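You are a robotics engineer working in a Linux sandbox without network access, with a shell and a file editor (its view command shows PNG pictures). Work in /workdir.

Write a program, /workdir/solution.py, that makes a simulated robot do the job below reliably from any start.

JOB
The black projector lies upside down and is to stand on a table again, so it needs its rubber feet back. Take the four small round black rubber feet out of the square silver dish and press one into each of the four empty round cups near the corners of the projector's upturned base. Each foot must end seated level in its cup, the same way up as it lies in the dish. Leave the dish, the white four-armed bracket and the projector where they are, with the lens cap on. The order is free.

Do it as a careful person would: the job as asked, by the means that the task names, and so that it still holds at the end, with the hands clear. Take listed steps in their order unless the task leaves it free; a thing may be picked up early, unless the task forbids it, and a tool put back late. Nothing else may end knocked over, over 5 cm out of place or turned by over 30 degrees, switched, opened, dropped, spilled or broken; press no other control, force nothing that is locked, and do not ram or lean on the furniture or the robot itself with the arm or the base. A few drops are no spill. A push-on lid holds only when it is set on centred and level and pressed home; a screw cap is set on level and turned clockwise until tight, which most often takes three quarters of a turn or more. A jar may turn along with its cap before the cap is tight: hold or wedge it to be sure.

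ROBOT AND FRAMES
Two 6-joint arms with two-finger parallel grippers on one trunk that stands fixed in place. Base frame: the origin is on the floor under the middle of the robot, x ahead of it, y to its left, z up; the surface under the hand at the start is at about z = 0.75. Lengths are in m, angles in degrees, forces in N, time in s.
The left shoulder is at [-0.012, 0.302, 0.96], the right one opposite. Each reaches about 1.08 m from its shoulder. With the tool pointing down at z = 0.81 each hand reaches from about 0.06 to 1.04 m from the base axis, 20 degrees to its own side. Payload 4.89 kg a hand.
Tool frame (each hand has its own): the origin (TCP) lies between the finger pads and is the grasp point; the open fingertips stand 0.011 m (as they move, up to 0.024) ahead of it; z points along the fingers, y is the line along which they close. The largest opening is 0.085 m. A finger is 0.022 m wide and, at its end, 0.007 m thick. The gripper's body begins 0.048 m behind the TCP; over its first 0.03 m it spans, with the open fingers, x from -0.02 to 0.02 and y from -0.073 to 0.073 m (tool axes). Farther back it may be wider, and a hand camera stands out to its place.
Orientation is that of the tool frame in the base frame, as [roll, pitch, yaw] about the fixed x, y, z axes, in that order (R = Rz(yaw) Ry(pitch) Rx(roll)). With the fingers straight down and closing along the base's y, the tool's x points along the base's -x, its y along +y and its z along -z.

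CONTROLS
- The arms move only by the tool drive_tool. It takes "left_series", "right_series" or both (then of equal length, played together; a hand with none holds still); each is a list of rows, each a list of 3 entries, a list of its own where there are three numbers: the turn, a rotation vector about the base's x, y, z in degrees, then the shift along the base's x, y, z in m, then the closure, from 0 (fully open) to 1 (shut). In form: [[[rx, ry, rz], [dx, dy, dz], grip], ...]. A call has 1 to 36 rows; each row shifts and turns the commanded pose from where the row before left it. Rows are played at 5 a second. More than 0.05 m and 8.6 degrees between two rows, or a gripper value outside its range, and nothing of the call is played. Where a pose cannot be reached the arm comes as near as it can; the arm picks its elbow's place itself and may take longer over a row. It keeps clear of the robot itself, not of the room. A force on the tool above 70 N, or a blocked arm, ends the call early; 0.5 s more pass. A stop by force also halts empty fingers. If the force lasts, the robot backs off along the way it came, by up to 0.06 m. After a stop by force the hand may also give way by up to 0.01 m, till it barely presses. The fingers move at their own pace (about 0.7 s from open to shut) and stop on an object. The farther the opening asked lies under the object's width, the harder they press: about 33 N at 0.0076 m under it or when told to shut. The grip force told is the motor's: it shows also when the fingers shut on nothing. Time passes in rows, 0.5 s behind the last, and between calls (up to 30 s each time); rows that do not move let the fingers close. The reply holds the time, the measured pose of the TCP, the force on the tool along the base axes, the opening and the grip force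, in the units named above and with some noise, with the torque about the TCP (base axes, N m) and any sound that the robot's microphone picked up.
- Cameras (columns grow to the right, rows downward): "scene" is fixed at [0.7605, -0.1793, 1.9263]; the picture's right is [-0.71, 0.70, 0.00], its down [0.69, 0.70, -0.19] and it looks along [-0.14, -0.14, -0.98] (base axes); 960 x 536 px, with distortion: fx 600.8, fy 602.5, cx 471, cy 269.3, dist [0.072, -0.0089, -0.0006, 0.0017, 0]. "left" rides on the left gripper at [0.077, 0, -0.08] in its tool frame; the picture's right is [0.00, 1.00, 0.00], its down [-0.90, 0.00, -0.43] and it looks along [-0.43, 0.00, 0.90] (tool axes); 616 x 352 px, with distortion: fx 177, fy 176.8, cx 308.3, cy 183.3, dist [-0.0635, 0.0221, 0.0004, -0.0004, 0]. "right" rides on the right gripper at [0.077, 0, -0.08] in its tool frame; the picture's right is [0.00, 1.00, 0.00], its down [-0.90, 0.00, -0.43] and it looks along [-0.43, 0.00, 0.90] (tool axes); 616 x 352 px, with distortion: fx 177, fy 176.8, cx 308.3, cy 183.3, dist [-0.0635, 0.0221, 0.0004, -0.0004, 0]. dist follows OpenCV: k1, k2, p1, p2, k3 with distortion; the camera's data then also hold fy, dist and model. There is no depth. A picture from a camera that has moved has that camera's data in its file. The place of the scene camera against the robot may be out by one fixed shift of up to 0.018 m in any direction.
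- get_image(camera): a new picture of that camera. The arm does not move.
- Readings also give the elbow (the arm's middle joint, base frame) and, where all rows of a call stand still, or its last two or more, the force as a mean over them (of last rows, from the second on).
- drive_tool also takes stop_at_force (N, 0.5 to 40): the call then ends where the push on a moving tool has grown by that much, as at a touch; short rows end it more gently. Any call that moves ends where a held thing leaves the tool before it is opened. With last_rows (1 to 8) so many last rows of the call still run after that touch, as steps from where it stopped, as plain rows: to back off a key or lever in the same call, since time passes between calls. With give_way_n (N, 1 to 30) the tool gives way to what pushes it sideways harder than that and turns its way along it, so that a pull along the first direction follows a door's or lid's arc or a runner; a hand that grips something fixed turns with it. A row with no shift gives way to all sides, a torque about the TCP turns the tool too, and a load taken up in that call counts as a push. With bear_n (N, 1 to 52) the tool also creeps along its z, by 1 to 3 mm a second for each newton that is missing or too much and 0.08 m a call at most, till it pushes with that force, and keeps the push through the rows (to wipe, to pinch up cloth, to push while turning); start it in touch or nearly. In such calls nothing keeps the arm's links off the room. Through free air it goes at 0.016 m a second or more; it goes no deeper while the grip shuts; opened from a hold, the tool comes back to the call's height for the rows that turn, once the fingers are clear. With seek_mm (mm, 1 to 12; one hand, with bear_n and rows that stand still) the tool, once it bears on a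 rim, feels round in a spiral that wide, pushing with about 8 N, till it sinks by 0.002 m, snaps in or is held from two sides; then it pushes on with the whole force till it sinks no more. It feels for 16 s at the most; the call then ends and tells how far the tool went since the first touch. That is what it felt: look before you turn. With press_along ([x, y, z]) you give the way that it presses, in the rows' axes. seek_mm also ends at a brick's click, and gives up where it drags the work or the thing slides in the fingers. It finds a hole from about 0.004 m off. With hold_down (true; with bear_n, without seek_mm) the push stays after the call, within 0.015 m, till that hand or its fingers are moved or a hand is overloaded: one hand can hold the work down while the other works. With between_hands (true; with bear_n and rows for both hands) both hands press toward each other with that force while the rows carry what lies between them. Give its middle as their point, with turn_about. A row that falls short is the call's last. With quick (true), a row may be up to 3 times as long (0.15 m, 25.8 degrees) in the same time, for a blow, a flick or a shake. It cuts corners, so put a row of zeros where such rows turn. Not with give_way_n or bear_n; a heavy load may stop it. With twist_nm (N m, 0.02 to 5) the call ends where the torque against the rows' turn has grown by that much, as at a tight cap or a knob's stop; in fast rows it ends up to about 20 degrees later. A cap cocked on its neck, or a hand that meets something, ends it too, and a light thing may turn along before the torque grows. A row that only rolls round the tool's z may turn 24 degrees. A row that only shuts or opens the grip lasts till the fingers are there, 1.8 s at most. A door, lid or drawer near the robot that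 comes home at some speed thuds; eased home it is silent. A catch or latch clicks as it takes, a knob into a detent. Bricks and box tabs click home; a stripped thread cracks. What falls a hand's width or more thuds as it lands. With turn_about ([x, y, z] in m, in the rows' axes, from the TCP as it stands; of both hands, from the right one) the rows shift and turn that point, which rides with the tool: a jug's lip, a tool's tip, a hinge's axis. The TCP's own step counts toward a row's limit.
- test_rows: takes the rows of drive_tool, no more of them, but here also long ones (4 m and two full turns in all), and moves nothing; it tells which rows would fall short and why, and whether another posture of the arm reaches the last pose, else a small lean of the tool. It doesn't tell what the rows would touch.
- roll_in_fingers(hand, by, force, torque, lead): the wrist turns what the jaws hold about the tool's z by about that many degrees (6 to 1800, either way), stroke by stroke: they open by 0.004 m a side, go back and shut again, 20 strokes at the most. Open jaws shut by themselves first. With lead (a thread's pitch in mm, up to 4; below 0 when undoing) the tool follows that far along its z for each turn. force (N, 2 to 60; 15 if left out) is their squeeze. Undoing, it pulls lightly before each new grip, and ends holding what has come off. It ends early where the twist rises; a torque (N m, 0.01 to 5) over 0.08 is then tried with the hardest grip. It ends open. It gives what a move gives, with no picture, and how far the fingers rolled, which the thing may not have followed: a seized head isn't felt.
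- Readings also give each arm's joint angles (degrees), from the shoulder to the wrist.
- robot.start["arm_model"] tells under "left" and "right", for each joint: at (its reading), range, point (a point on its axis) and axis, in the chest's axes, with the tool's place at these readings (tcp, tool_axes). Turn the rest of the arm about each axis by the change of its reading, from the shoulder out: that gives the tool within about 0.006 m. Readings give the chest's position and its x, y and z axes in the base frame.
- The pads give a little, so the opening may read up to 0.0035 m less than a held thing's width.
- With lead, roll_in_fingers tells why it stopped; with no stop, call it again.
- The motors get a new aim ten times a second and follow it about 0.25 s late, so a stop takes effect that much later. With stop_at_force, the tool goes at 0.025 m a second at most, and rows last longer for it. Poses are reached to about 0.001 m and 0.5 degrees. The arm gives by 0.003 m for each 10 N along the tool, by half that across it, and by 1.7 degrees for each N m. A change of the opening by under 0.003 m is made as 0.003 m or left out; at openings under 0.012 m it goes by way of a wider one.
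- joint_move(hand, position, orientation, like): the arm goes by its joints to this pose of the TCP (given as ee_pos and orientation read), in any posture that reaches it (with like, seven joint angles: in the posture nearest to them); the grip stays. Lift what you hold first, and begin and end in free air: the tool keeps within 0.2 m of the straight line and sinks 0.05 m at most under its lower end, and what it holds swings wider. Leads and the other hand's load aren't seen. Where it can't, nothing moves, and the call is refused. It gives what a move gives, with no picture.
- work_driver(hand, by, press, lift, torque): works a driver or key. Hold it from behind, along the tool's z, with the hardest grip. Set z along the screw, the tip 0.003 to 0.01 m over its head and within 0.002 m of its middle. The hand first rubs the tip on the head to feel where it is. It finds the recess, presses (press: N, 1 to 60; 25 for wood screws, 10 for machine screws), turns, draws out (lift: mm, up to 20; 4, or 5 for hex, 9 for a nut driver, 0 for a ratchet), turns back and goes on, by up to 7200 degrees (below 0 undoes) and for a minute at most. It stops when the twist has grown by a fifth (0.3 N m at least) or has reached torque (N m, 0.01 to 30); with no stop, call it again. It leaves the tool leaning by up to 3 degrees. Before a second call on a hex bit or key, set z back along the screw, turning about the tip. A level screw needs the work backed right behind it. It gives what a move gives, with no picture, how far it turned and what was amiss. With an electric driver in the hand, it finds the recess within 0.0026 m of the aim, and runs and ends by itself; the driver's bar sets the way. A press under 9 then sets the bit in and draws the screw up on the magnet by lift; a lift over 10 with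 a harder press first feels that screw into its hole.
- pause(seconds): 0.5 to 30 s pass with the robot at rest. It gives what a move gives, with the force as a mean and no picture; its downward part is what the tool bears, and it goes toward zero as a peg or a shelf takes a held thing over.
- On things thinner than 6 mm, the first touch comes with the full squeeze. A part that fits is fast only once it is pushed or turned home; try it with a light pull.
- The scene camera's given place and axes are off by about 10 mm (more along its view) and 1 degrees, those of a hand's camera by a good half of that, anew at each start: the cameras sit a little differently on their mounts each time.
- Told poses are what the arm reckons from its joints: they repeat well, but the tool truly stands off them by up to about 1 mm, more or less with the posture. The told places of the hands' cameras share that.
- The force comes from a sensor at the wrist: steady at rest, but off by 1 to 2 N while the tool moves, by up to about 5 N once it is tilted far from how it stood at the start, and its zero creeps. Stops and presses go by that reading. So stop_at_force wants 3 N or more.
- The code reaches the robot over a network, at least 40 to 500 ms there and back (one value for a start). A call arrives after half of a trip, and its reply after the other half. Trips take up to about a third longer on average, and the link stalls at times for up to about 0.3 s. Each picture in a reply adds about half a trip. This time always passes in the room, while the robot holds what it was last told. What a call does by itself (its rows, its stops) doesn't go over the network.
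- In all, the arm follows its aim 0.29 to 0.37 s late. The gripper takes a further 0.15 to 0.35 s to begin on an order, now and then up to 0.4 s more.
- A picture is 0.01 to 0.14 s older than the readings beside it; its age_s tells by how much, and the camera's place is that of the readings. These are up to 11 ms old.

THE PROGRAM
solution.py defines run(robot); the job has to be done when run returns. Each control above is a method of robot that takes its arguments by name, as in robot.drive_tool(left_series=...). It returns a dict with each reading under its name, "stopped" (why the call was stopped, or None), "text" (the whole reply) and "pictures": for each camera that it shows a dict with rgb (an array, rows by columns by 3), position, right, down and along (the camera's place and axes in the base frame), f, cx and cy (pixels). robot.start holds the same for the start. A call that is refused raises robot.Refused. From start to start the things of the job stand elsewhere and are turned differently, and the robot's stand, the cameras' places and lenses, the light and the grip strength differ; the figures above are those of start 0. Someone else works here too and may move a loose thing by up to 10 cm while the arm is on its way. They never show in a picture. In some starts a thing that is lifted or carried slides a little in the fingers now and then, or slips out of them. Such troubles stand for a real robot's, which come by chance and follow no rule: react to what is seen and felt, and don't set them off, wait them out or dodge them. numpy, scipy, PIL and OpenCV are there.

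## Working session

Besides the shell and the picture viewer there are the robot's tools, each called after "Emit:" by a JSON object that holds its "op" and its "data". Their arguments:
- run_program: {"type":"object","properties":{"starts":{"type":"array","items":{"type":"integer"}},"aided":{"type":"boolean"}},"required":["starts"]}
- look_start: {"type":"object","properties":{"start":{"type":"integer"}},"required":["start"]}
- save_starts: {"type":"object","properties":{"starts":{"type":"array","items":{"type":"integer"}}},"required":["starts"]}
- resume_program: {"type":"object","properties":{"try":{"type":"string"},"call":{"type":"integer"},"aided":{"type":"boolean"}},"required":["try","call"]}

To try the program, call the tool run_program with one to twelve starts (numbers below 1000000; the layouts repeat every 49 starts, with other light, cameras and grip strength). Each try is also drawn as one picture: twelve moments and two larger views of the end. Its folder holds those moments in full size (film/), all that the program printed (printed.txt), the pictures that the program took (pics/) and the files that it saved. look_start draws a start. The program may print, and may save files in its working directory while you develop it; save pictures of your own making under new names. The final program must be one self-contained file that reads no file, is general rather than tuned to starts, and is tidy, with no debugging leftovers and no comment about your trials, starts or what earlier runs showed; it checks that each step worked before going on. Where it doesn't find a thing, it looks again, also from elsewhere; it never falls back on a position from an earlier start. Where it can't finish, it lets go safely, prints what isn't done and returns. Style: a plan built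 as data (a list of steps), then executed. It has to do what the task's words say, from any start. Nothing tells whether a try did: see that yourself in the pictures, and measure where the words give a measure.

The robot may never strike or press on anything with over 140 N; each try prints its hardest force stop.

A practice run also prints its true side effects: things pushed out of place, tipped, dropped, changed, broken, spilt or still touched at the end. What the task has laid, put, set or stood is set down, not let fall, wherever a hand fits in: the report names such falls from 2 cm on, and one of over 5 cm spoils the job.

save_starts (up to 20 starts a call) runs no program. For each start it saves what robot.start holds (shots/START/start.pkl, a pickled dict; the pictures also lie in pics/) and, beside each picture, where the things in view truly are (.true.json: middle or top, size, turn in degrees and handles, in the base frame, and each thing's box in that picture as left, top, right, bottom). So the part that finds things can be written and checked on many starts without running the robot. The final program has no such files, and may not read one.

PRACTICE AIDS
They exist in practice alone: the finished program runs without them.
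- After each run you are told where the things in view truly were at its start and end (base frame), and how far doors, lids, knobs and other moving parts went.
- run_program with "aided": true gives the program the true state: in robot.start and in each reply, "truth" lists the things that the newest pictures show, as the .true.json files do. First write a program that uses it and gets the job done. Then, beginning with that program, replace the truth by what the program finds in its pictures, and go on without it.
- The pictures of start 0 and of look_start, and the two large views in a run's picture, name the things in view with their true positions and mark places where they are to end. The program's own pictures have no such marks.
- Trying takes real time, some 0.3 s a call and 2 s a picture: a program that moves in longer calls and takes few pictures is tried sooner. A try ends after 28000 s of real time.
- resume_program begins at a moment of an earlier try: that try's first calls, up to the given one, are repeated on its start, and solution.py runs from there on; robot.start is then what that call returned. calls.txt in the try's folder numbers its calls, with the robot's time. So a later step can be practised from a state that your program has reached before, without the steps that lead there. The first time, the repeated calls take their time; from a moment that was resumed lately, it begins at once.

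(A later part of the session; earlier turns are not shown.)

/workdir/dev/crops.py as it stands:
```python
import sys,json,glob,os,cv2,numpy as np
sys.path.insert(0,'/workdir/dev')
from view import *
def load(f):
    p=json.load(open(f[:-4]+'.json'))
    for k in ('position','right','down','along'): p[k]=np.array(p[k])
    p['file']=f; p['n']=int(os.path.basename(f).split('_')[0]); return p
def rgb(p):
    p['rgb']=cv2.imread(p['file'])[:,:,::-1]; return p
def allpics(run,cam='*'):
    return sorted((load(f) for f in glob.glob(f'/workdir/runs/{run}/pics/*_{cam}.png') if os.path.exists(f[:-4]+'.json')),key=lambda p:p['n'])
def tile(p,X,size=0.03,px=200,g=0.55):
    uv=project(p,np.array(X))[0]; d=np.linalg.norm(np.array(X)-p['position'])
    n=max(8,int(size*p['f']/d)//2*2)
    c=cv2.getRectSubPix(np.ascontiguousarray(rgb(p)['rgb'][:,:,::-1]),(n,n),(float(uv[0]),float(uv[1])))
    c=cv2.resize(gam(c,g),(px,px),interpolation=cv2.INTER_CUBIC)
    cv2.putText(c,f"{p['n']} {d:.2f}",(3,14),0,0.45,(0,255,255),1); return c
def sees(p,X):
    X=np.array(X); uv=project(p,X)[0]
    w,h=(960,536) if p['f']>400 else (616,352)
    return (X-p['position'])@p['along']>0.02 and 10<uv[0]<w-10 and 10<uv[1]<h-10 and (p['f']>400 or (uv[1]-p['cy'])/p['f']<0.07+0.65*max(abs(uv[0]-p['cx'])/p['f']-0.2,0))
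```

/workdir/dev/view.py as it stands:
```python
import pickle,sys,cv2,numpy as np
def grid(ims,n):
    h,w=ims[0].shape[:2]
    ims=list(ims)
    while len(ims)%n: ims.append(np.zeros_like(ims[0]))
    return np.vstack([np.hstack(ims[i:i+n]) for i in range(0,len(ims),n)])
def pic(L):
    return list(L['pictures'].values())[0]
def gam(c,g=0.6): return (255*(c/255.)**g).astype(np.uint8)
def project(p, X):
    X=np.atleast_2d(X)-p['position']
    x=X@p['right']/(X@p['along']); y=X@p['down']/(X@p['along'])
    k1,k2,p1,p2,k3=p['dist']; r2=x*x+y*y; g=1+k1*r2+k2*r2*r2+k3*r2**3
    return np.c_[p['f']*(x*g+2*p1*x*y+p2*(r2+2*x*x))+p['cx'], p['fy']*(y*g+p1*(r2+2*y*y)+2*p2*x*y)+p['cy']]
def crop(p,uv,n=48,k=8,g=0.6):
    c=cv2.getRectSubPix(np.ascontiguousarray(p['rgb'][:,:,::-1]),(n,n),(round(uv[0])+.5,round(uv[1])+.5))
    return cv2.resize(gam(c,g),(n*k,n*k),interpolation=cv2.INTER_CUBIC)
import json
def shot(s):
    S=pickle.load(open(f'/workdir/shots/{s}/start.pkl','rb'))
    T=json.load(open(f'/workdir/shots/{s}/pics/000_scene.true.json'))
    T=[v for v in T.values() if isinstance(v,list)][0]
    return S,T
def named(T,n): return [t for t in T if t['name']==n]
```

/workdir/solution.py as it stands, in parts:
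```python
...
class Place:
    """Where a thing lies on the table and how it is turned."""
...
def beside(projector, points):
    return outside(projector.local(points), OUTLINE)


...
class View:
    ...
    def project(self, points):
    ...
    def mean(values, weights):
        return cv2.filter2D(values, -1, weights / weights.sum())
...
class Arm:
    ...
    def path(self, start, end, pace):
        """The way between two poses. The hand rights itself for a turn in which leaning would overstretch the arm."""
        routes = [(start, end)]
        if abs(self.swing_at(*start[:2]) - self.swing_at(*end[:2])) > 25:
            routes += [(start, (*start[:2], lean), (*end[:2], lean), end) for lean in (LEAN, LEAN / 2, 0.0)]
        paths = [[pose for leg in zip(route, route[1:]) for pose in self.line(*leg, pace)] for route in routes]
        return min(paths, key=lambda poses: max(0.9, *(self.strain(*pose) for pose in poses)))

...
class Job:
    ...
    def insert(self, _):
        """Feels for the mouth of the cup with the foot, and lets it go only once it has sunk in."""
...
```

View /tmp/c43.png

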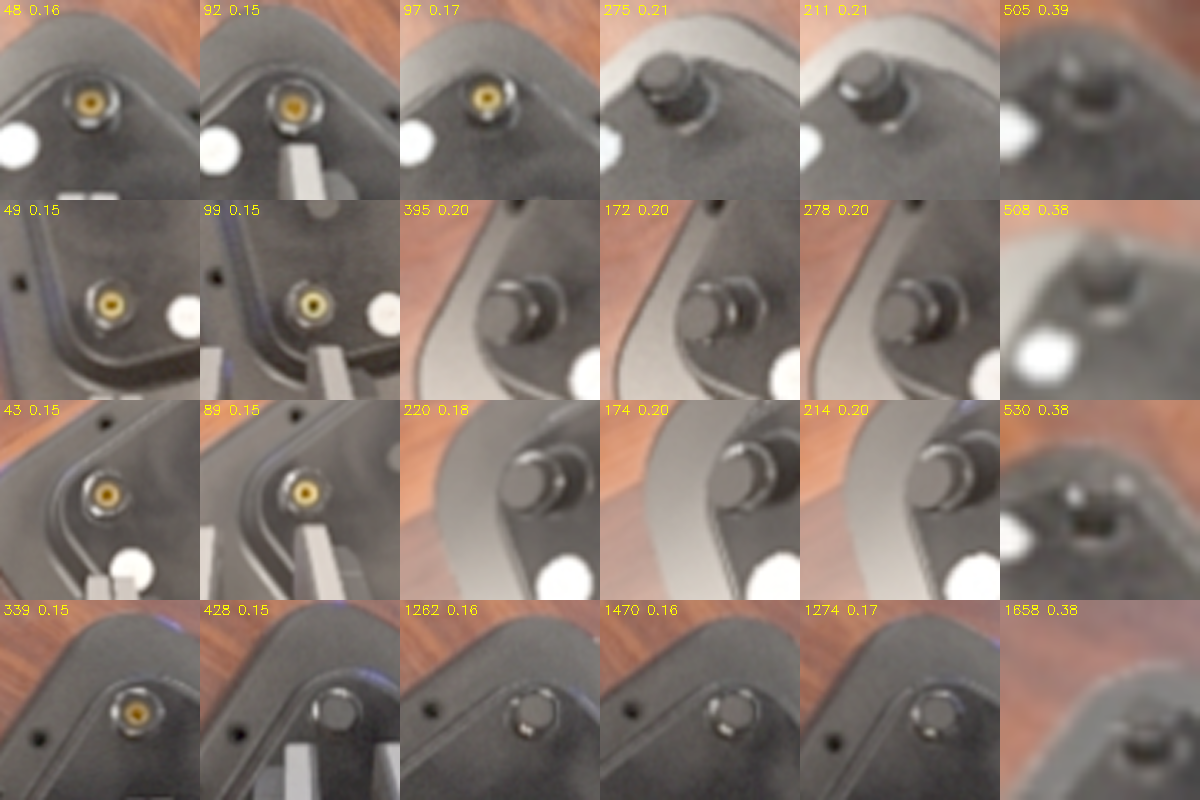

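View /workdir/runs/043_start526317/film.png

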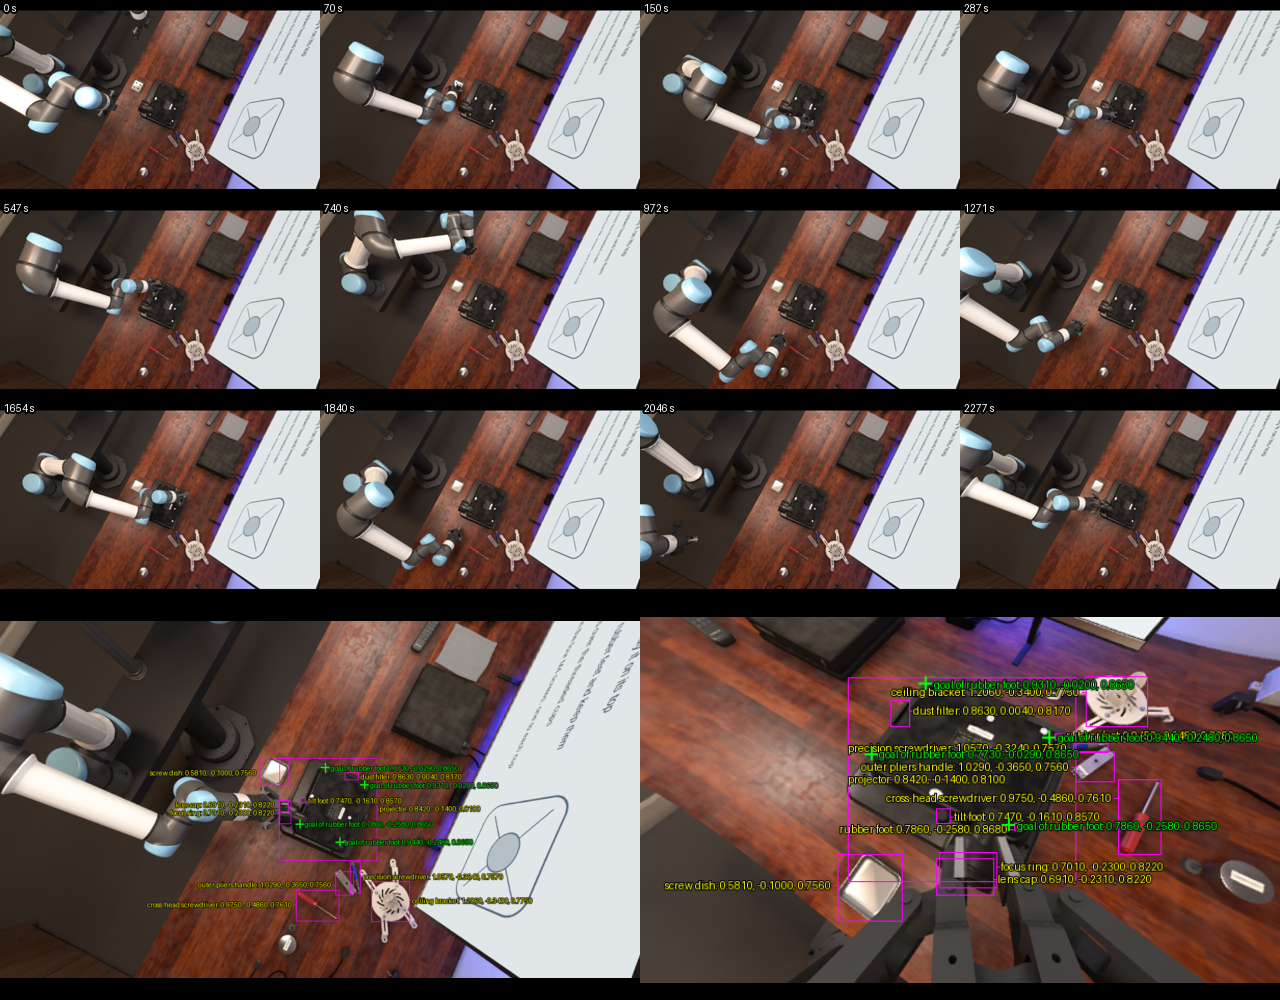

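```bash
cd /workdir; cat > /tmp/lost.py <<'E'
import sys,pickle; sys.path.insert(0,'/workdir/dev'); sys.path.insert(0,'/workdir')
from crops import *
import solution as S
P=allpics('043_start526317','scene')
a,b=rgb(P[1])['rgb'].astype(float),rgb(P[2])['rgb'].astype(float)
b2=rgb(P[-1])['rgb'].astype(float)
d=cv2.GaussianBlur(np.abs(a-b*a.mean()/b.mean()).max(2),(0,0),1)
uv=project(P[1],np.array([0.7,-0.1,0.78]))[0].astype(int)
sl=np.s_[uv[1]-125:uv[1]+125,uv[0]-160:uv[0]+160]
up=lambda im:cv2.resize(np.ascontiguousarray(im),None,fx=2,fy=2,interpolation=cv2.INTER_CUBIC)
ims=[up(gam(x[sl][:,:,::-1],0.6)) for x in (a,b,b2)]+[up(np.dstack([np.clip(d*8,0,255).astype(np.uint8)]*3)[sl])]
cv2.imwrite('/tmp/l1.png',grid(ims,2))
R=[p for p in allpics('043_start526317','right') if 440<p['n']<560]
for p in R: print(p['n'],p['position'].round(3),end='; ')
E
python3 /tmp/lost.py
```

```text
468 [ 0.748 -0.196  1.075]; 470 [ 0.816 -0.176  1.03 ]; 472 [ 0.656 -0.162  1.03 ]; 474 [ 0.696 -0.291  1.03 ]; 477 [ 0.739 -0.057  1.013]; 479 [ 0.74  -0.036  1.013]; 481 [ 0.758 -0.053  1.013]; 487 [ 0.511 -0.182  1.075]; 489 [ 0.571 -0.167  0.924]; 491 [ 0.585 -0.137  0.904]; 495 [ 0.597 -0.116  0.906]; 504 [ 0.597 -0.116  0.906]; 511 [ 0.747 -0.198  1.076]; 514 [ 0.736 -0.059  1.013]; 516 [ 0.738 -0.037  1.013]; 518 [ 0.757 -0.055  1.013]; 522 [ 0.51  -0.184  1.076]; 524 [ 0.796 -0.109  1.025]; 526 [ 0.76  -0.075  1.025]; 528 [ 0.768 -0.138  1.025]; 530 [ 0.732 -0.103  1.025]; 534 [ 0.815 -0.178  1.03 ]; 536 [ 0.654 -0.164  1.032]; 538 [ 0.694 -0.292  1.031]; 541 [ 0.594 -0.172  0.92 ]; 543 [ 0.544 -0.165  0.92 ]; 545 [ 0.629 -0.109  0.97 ]; 548 [ 0.579 -0.103  0.92 ]; 550 [ 0.591 -0.192  0.92 ]; 552 [ 0.542 -0.185  0.92 ]; 554 [ 0.622 -0.111  0.917]; 556 [ 0.587 -0.075  0.916]; 
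```

View /tmp/l1.png

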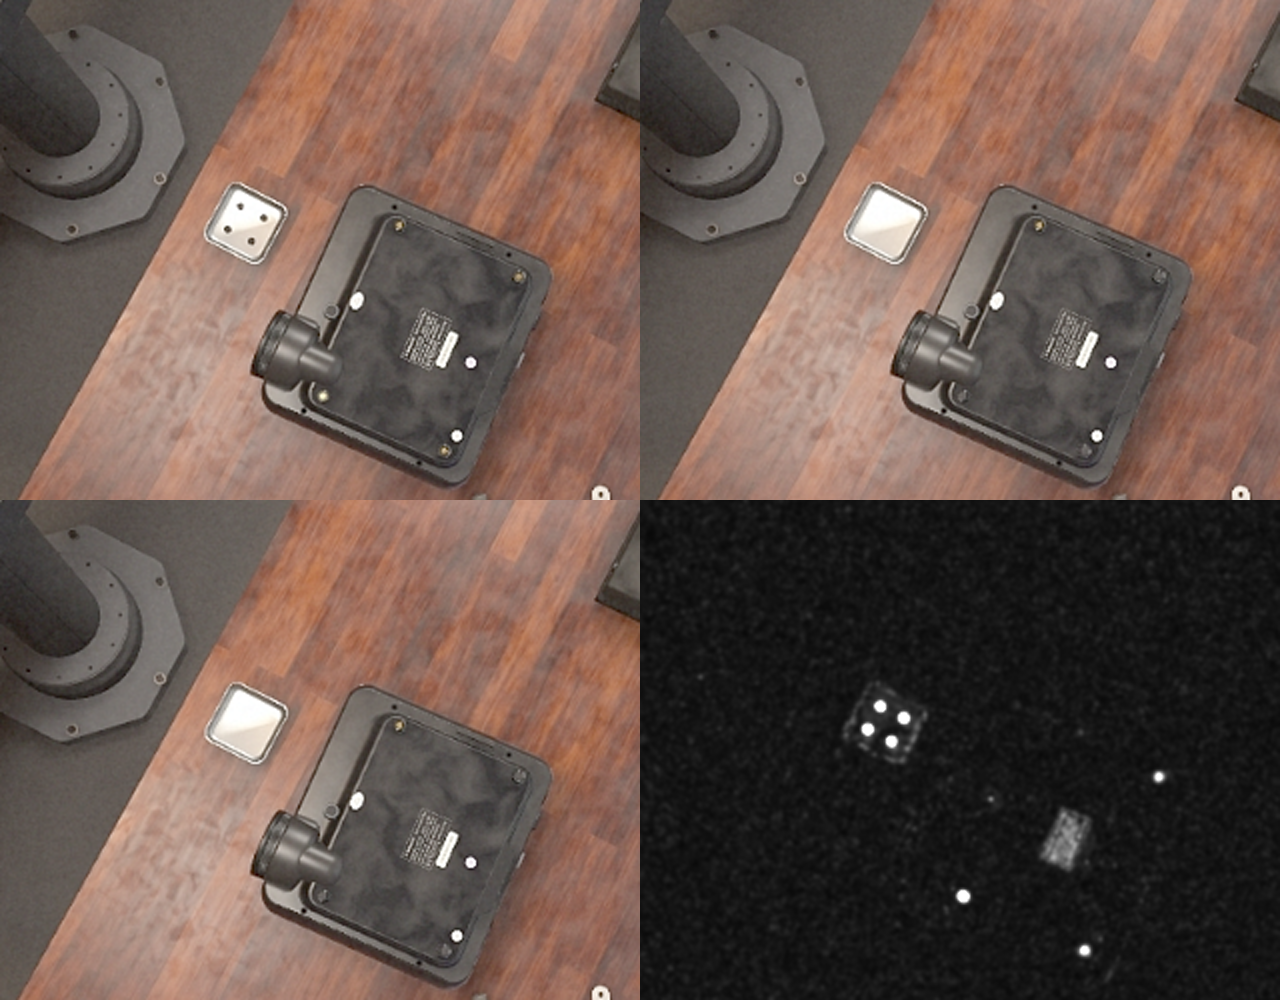

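```bash
cd /workdir; cat > /tmp/lost2.py <<'E'
import sys,pickle; sys.path.insert(0,'/workdir/dev'); sys.path.insert(0,'/workdir')
from crops import *
P=allpics('043_start526317','scene')
a=rgb(P[1])['rgb'].astype(float); b=np.mean([rgb(p)['rgb'].astype(float) for p in P[2:]],0)
d=cv2.GaussianBlur(np.abs(a-b*a.mean()/b.mean()).max(2),(0,0),1)
top=np.dstack([np.clip(d*10,0,255).astype(np.uint8)]*3)
top=cv2.resize(top,(1232,688))
R={p['n']:p for p in allpics('043_start526317','right')}
ims=[gam(rgb(R[n])['rgb'][:,:,::-1],0.7) for n in (487,522,472,536)]
cv2.imwrite('/tmp/l2.png',np.vstack([top,grid(ims,2)]))
E
python3 /tmp/lost2.py; sed -n 445,470p runs/043_start526317/calls.txt | tr '\n' ';'
```

```text
445 517.7 s drive_tool;446 517.8 s get_image;447 518.7 s drive_tool;448 519.8 s drive_tool;449 519.9 s get_image;450 521.0 s drive_tool;451 523.7 s drive_tool;452 524.6 s drive_tool;453 525.6 s drive_tool;454 526.5 s drive_tool;455 527.6 s drive_tool;456 529.3 s drive_tool;457 530.7 s drive_tool;458 530.8 s get_image;459 531.8 s drive_tool;460 534.5 s drive_tool;461 535.8 s drive_tool;462 536.6 s drive_tool;463 538.3 s drive_tool;464 540.2 s drive_tool;465 540.2 s get_image;466 542.0 s drive_tool;467 543.1 s drive_tool;468 543.2 s get_image;469 544.3 s drive_tool;470 544.4 s get_image;
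```

View /tmp/l2.png

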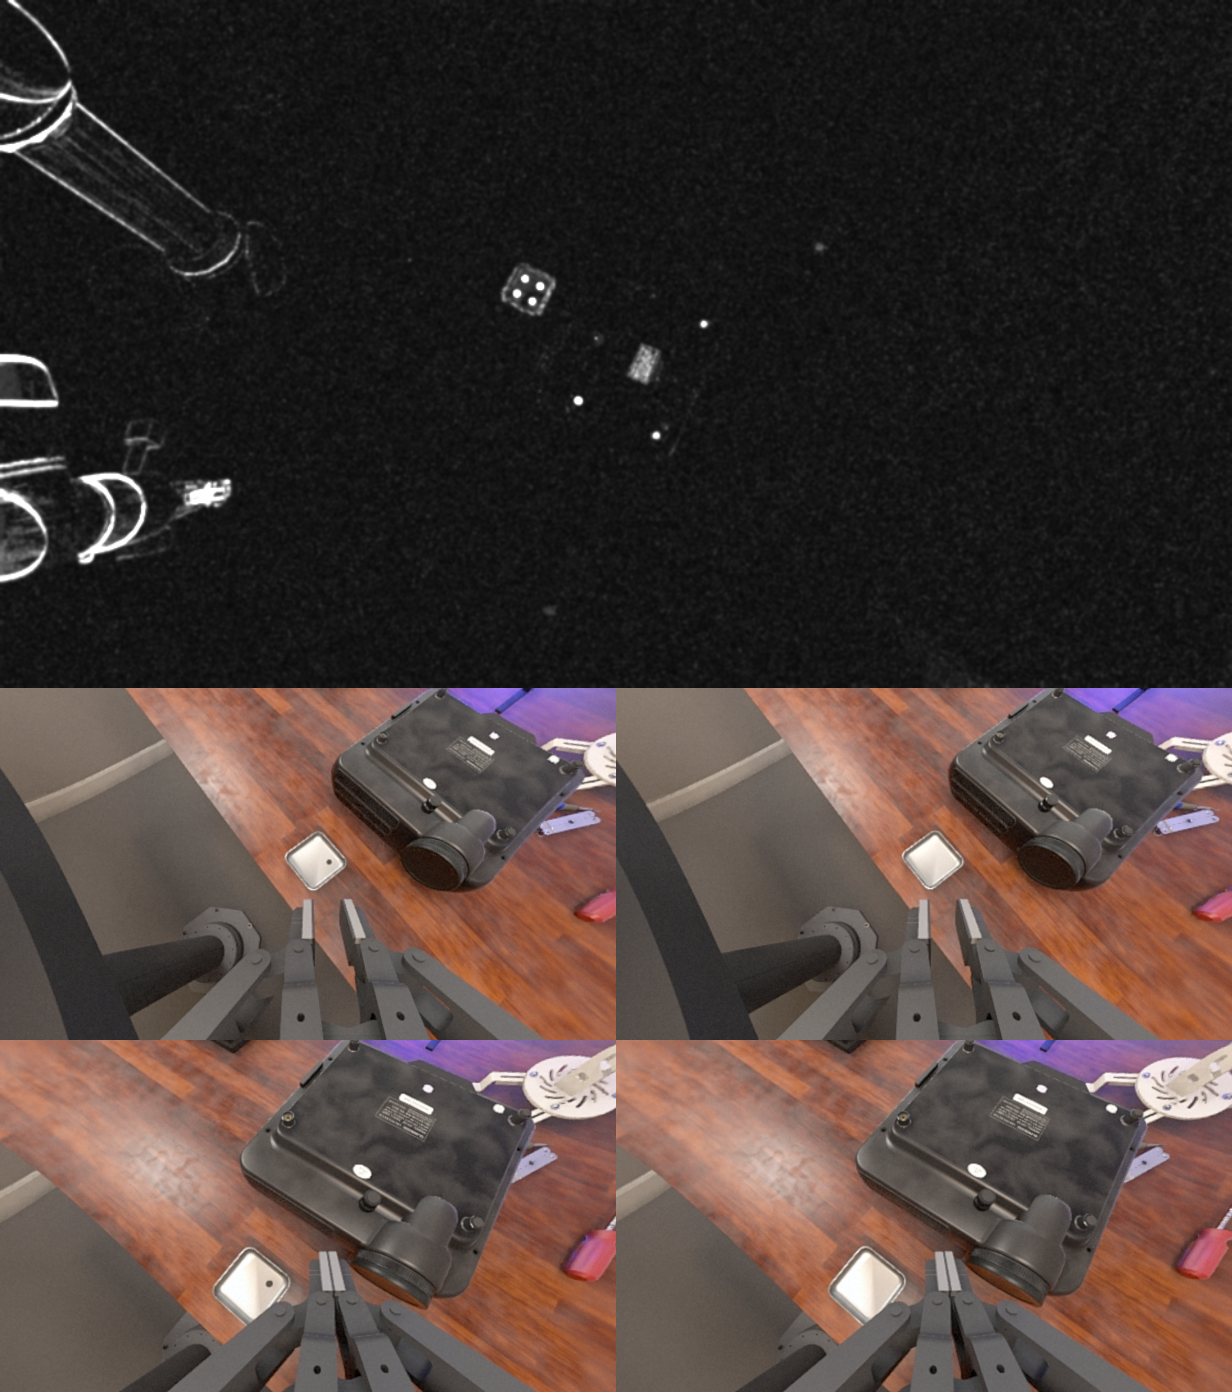

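```bash
cd /workdir; cat > /tmp/lost3.py <<'E'
import sys; sys.path.insert(0,'/workdir/dev')
from crops import *
P=allpics('043_start526317','scene')
t=[]
for uv in ((638,192),(428,475),(319,203)):
    for p in (P[1],P[-1]):
        c=cv2.getRectSubPix(np.ascontiguousarray(rgb(p)['rgb'][:,:,::-1]),(40,40),uv); t.append(cv2.resize(gam(c,.6),(205,205),interpolation=cv2.INTER_CUBIC))
row=np.hstack(t); row=cv2.resize(row,(1232,205))
R={p['n']:p for p in allpics('043_start526317','right')}
ims=[]
for a,b in ((470,534),(474,538),(468,511),(477,514)):
    A,B=(rgb(R[n])['rgb'][:,:,::-1].astype(np.float32) for n in (a,b))
    flow=cv2.DISOpticalFlow_create(1).calc(A.mean(2).astype(np.uint8),B.mean(2).astype(np.uint8),None); flow=cv2.GaussianBlur(flow,(0,0),8)
    gx,gy=np.meshgrid(np.arange(616,dtype=np.float32),np.arange(352,dtype=np.float32))
    W=cv2.remap(B,gx+flow[...,0],gy+flow[...,1],cv2.INTER_LINEAR)
    d=cv2.GaussianBlur(np.abs(np.log(A+15)-np.log(W*A.mean()/W.mean()+15)).mean(2),(0,0),1.2)
    ims+=[gam(B,.65),np.dstack([np.clip(d*900,0,255).astype(np.uint8)]*3)]
cv2.imwrite('/tmp/l3.png',np.vstack([row,grid(ims,2)]))
E
python3 /tmp/lost3.py
```

```text
(no output)
```

View /tmp/l3.png

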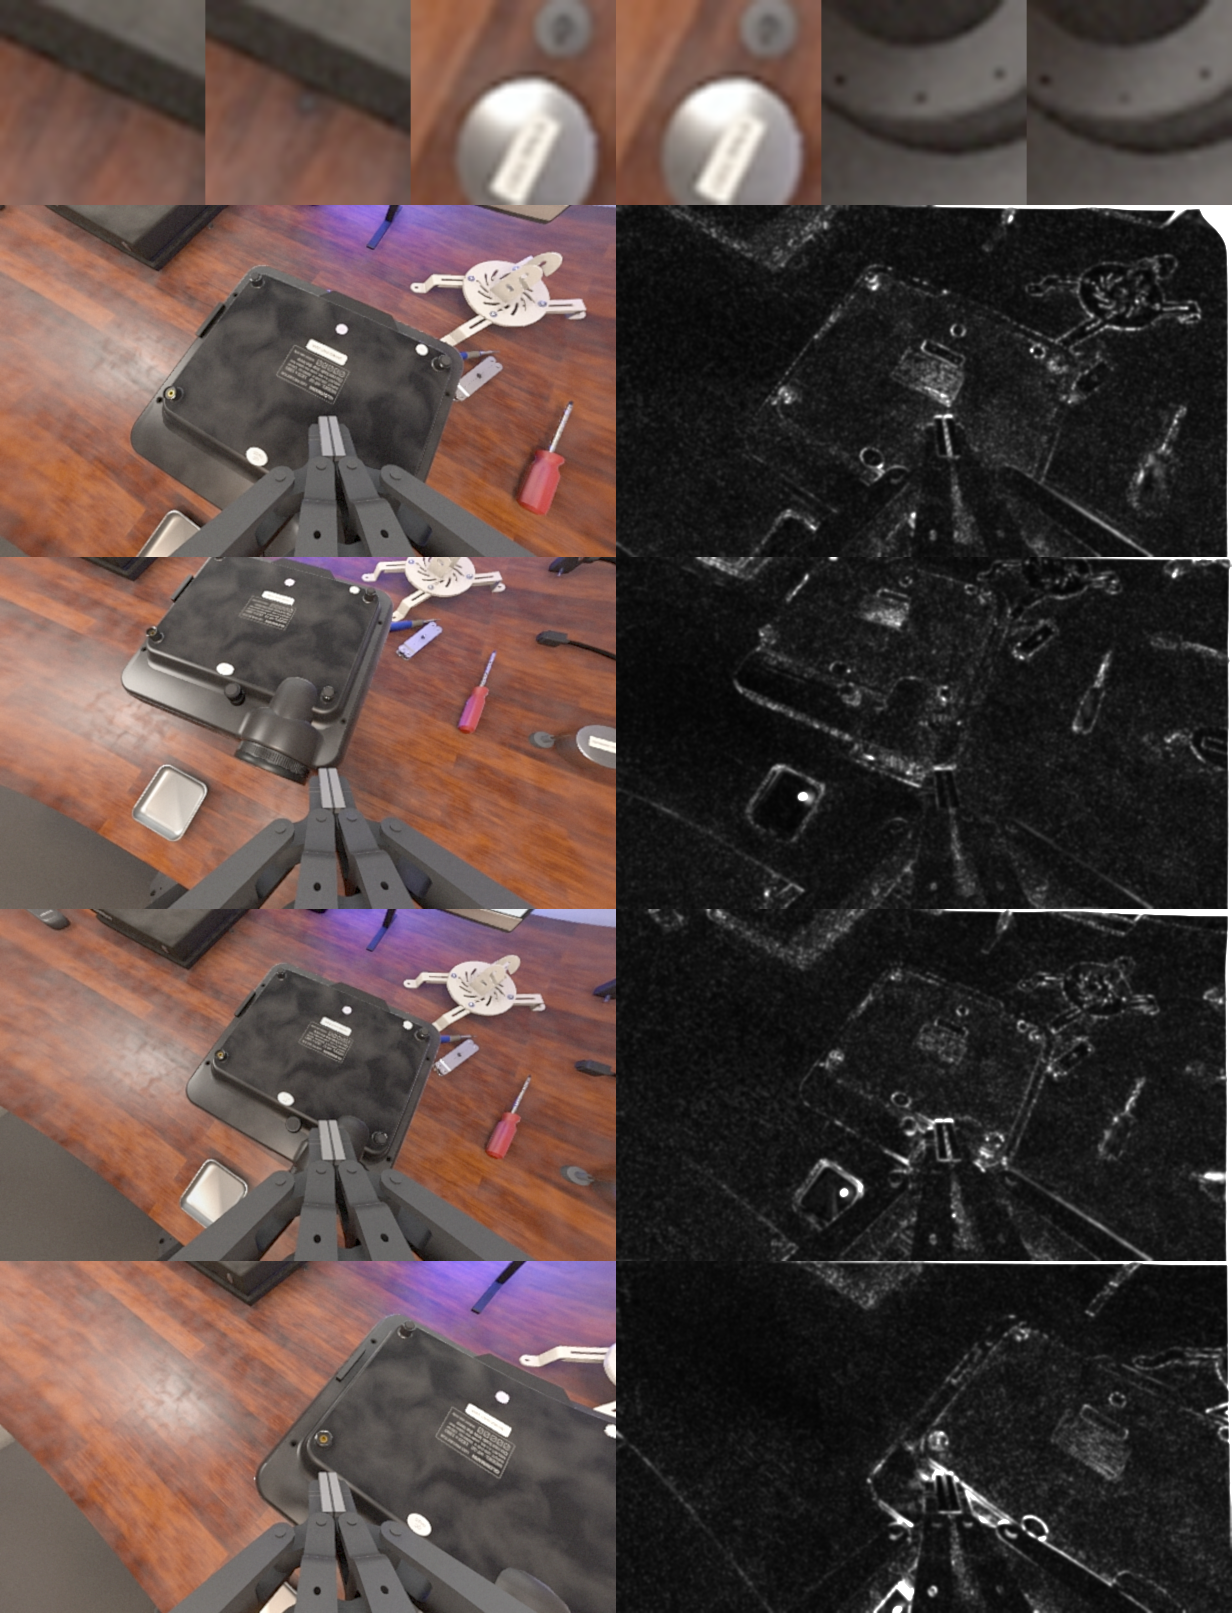

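```bash
cd /workdir; python3 - <<'E'
import sys; sys.path.insert(0,'/workdir/dev'); sys.path.insert(0,'/workdir')
from crops import *
from scipy.optimize import least_squares
import solution as S
p=allpics('043_start526317','scene')[-1]
x=least_squares(lambda q:project(p,np.array([*q,0.753]))[0]-(638,192),[0.9,0.2]).x
print('spot',x.round(3),'from projector',round(float(S.beside(S.Place((0.842,-0.14),-87),x)),3))
E
cmp solution.py runs/043_start149393/solution.py && echo "delivered = tested"; grep -c -i "dbg\|truth\|pickle\|open(" solution.py; grep -n "^import\|^from" solution.py | tr '\n' ' '
```

```text
spot [1.087 0.25 ] from projector 0.258
delivered = tested
0
6:import collections 7:import itertools 9:import cv2 10:import numpy as np 11:from scipy.linalg import null_space 12:from scipy.ndimage import gaussian_filter1d 13:from scipy.optimize import least_squares 14:from scipy.spatial.transform import Rotation 
```

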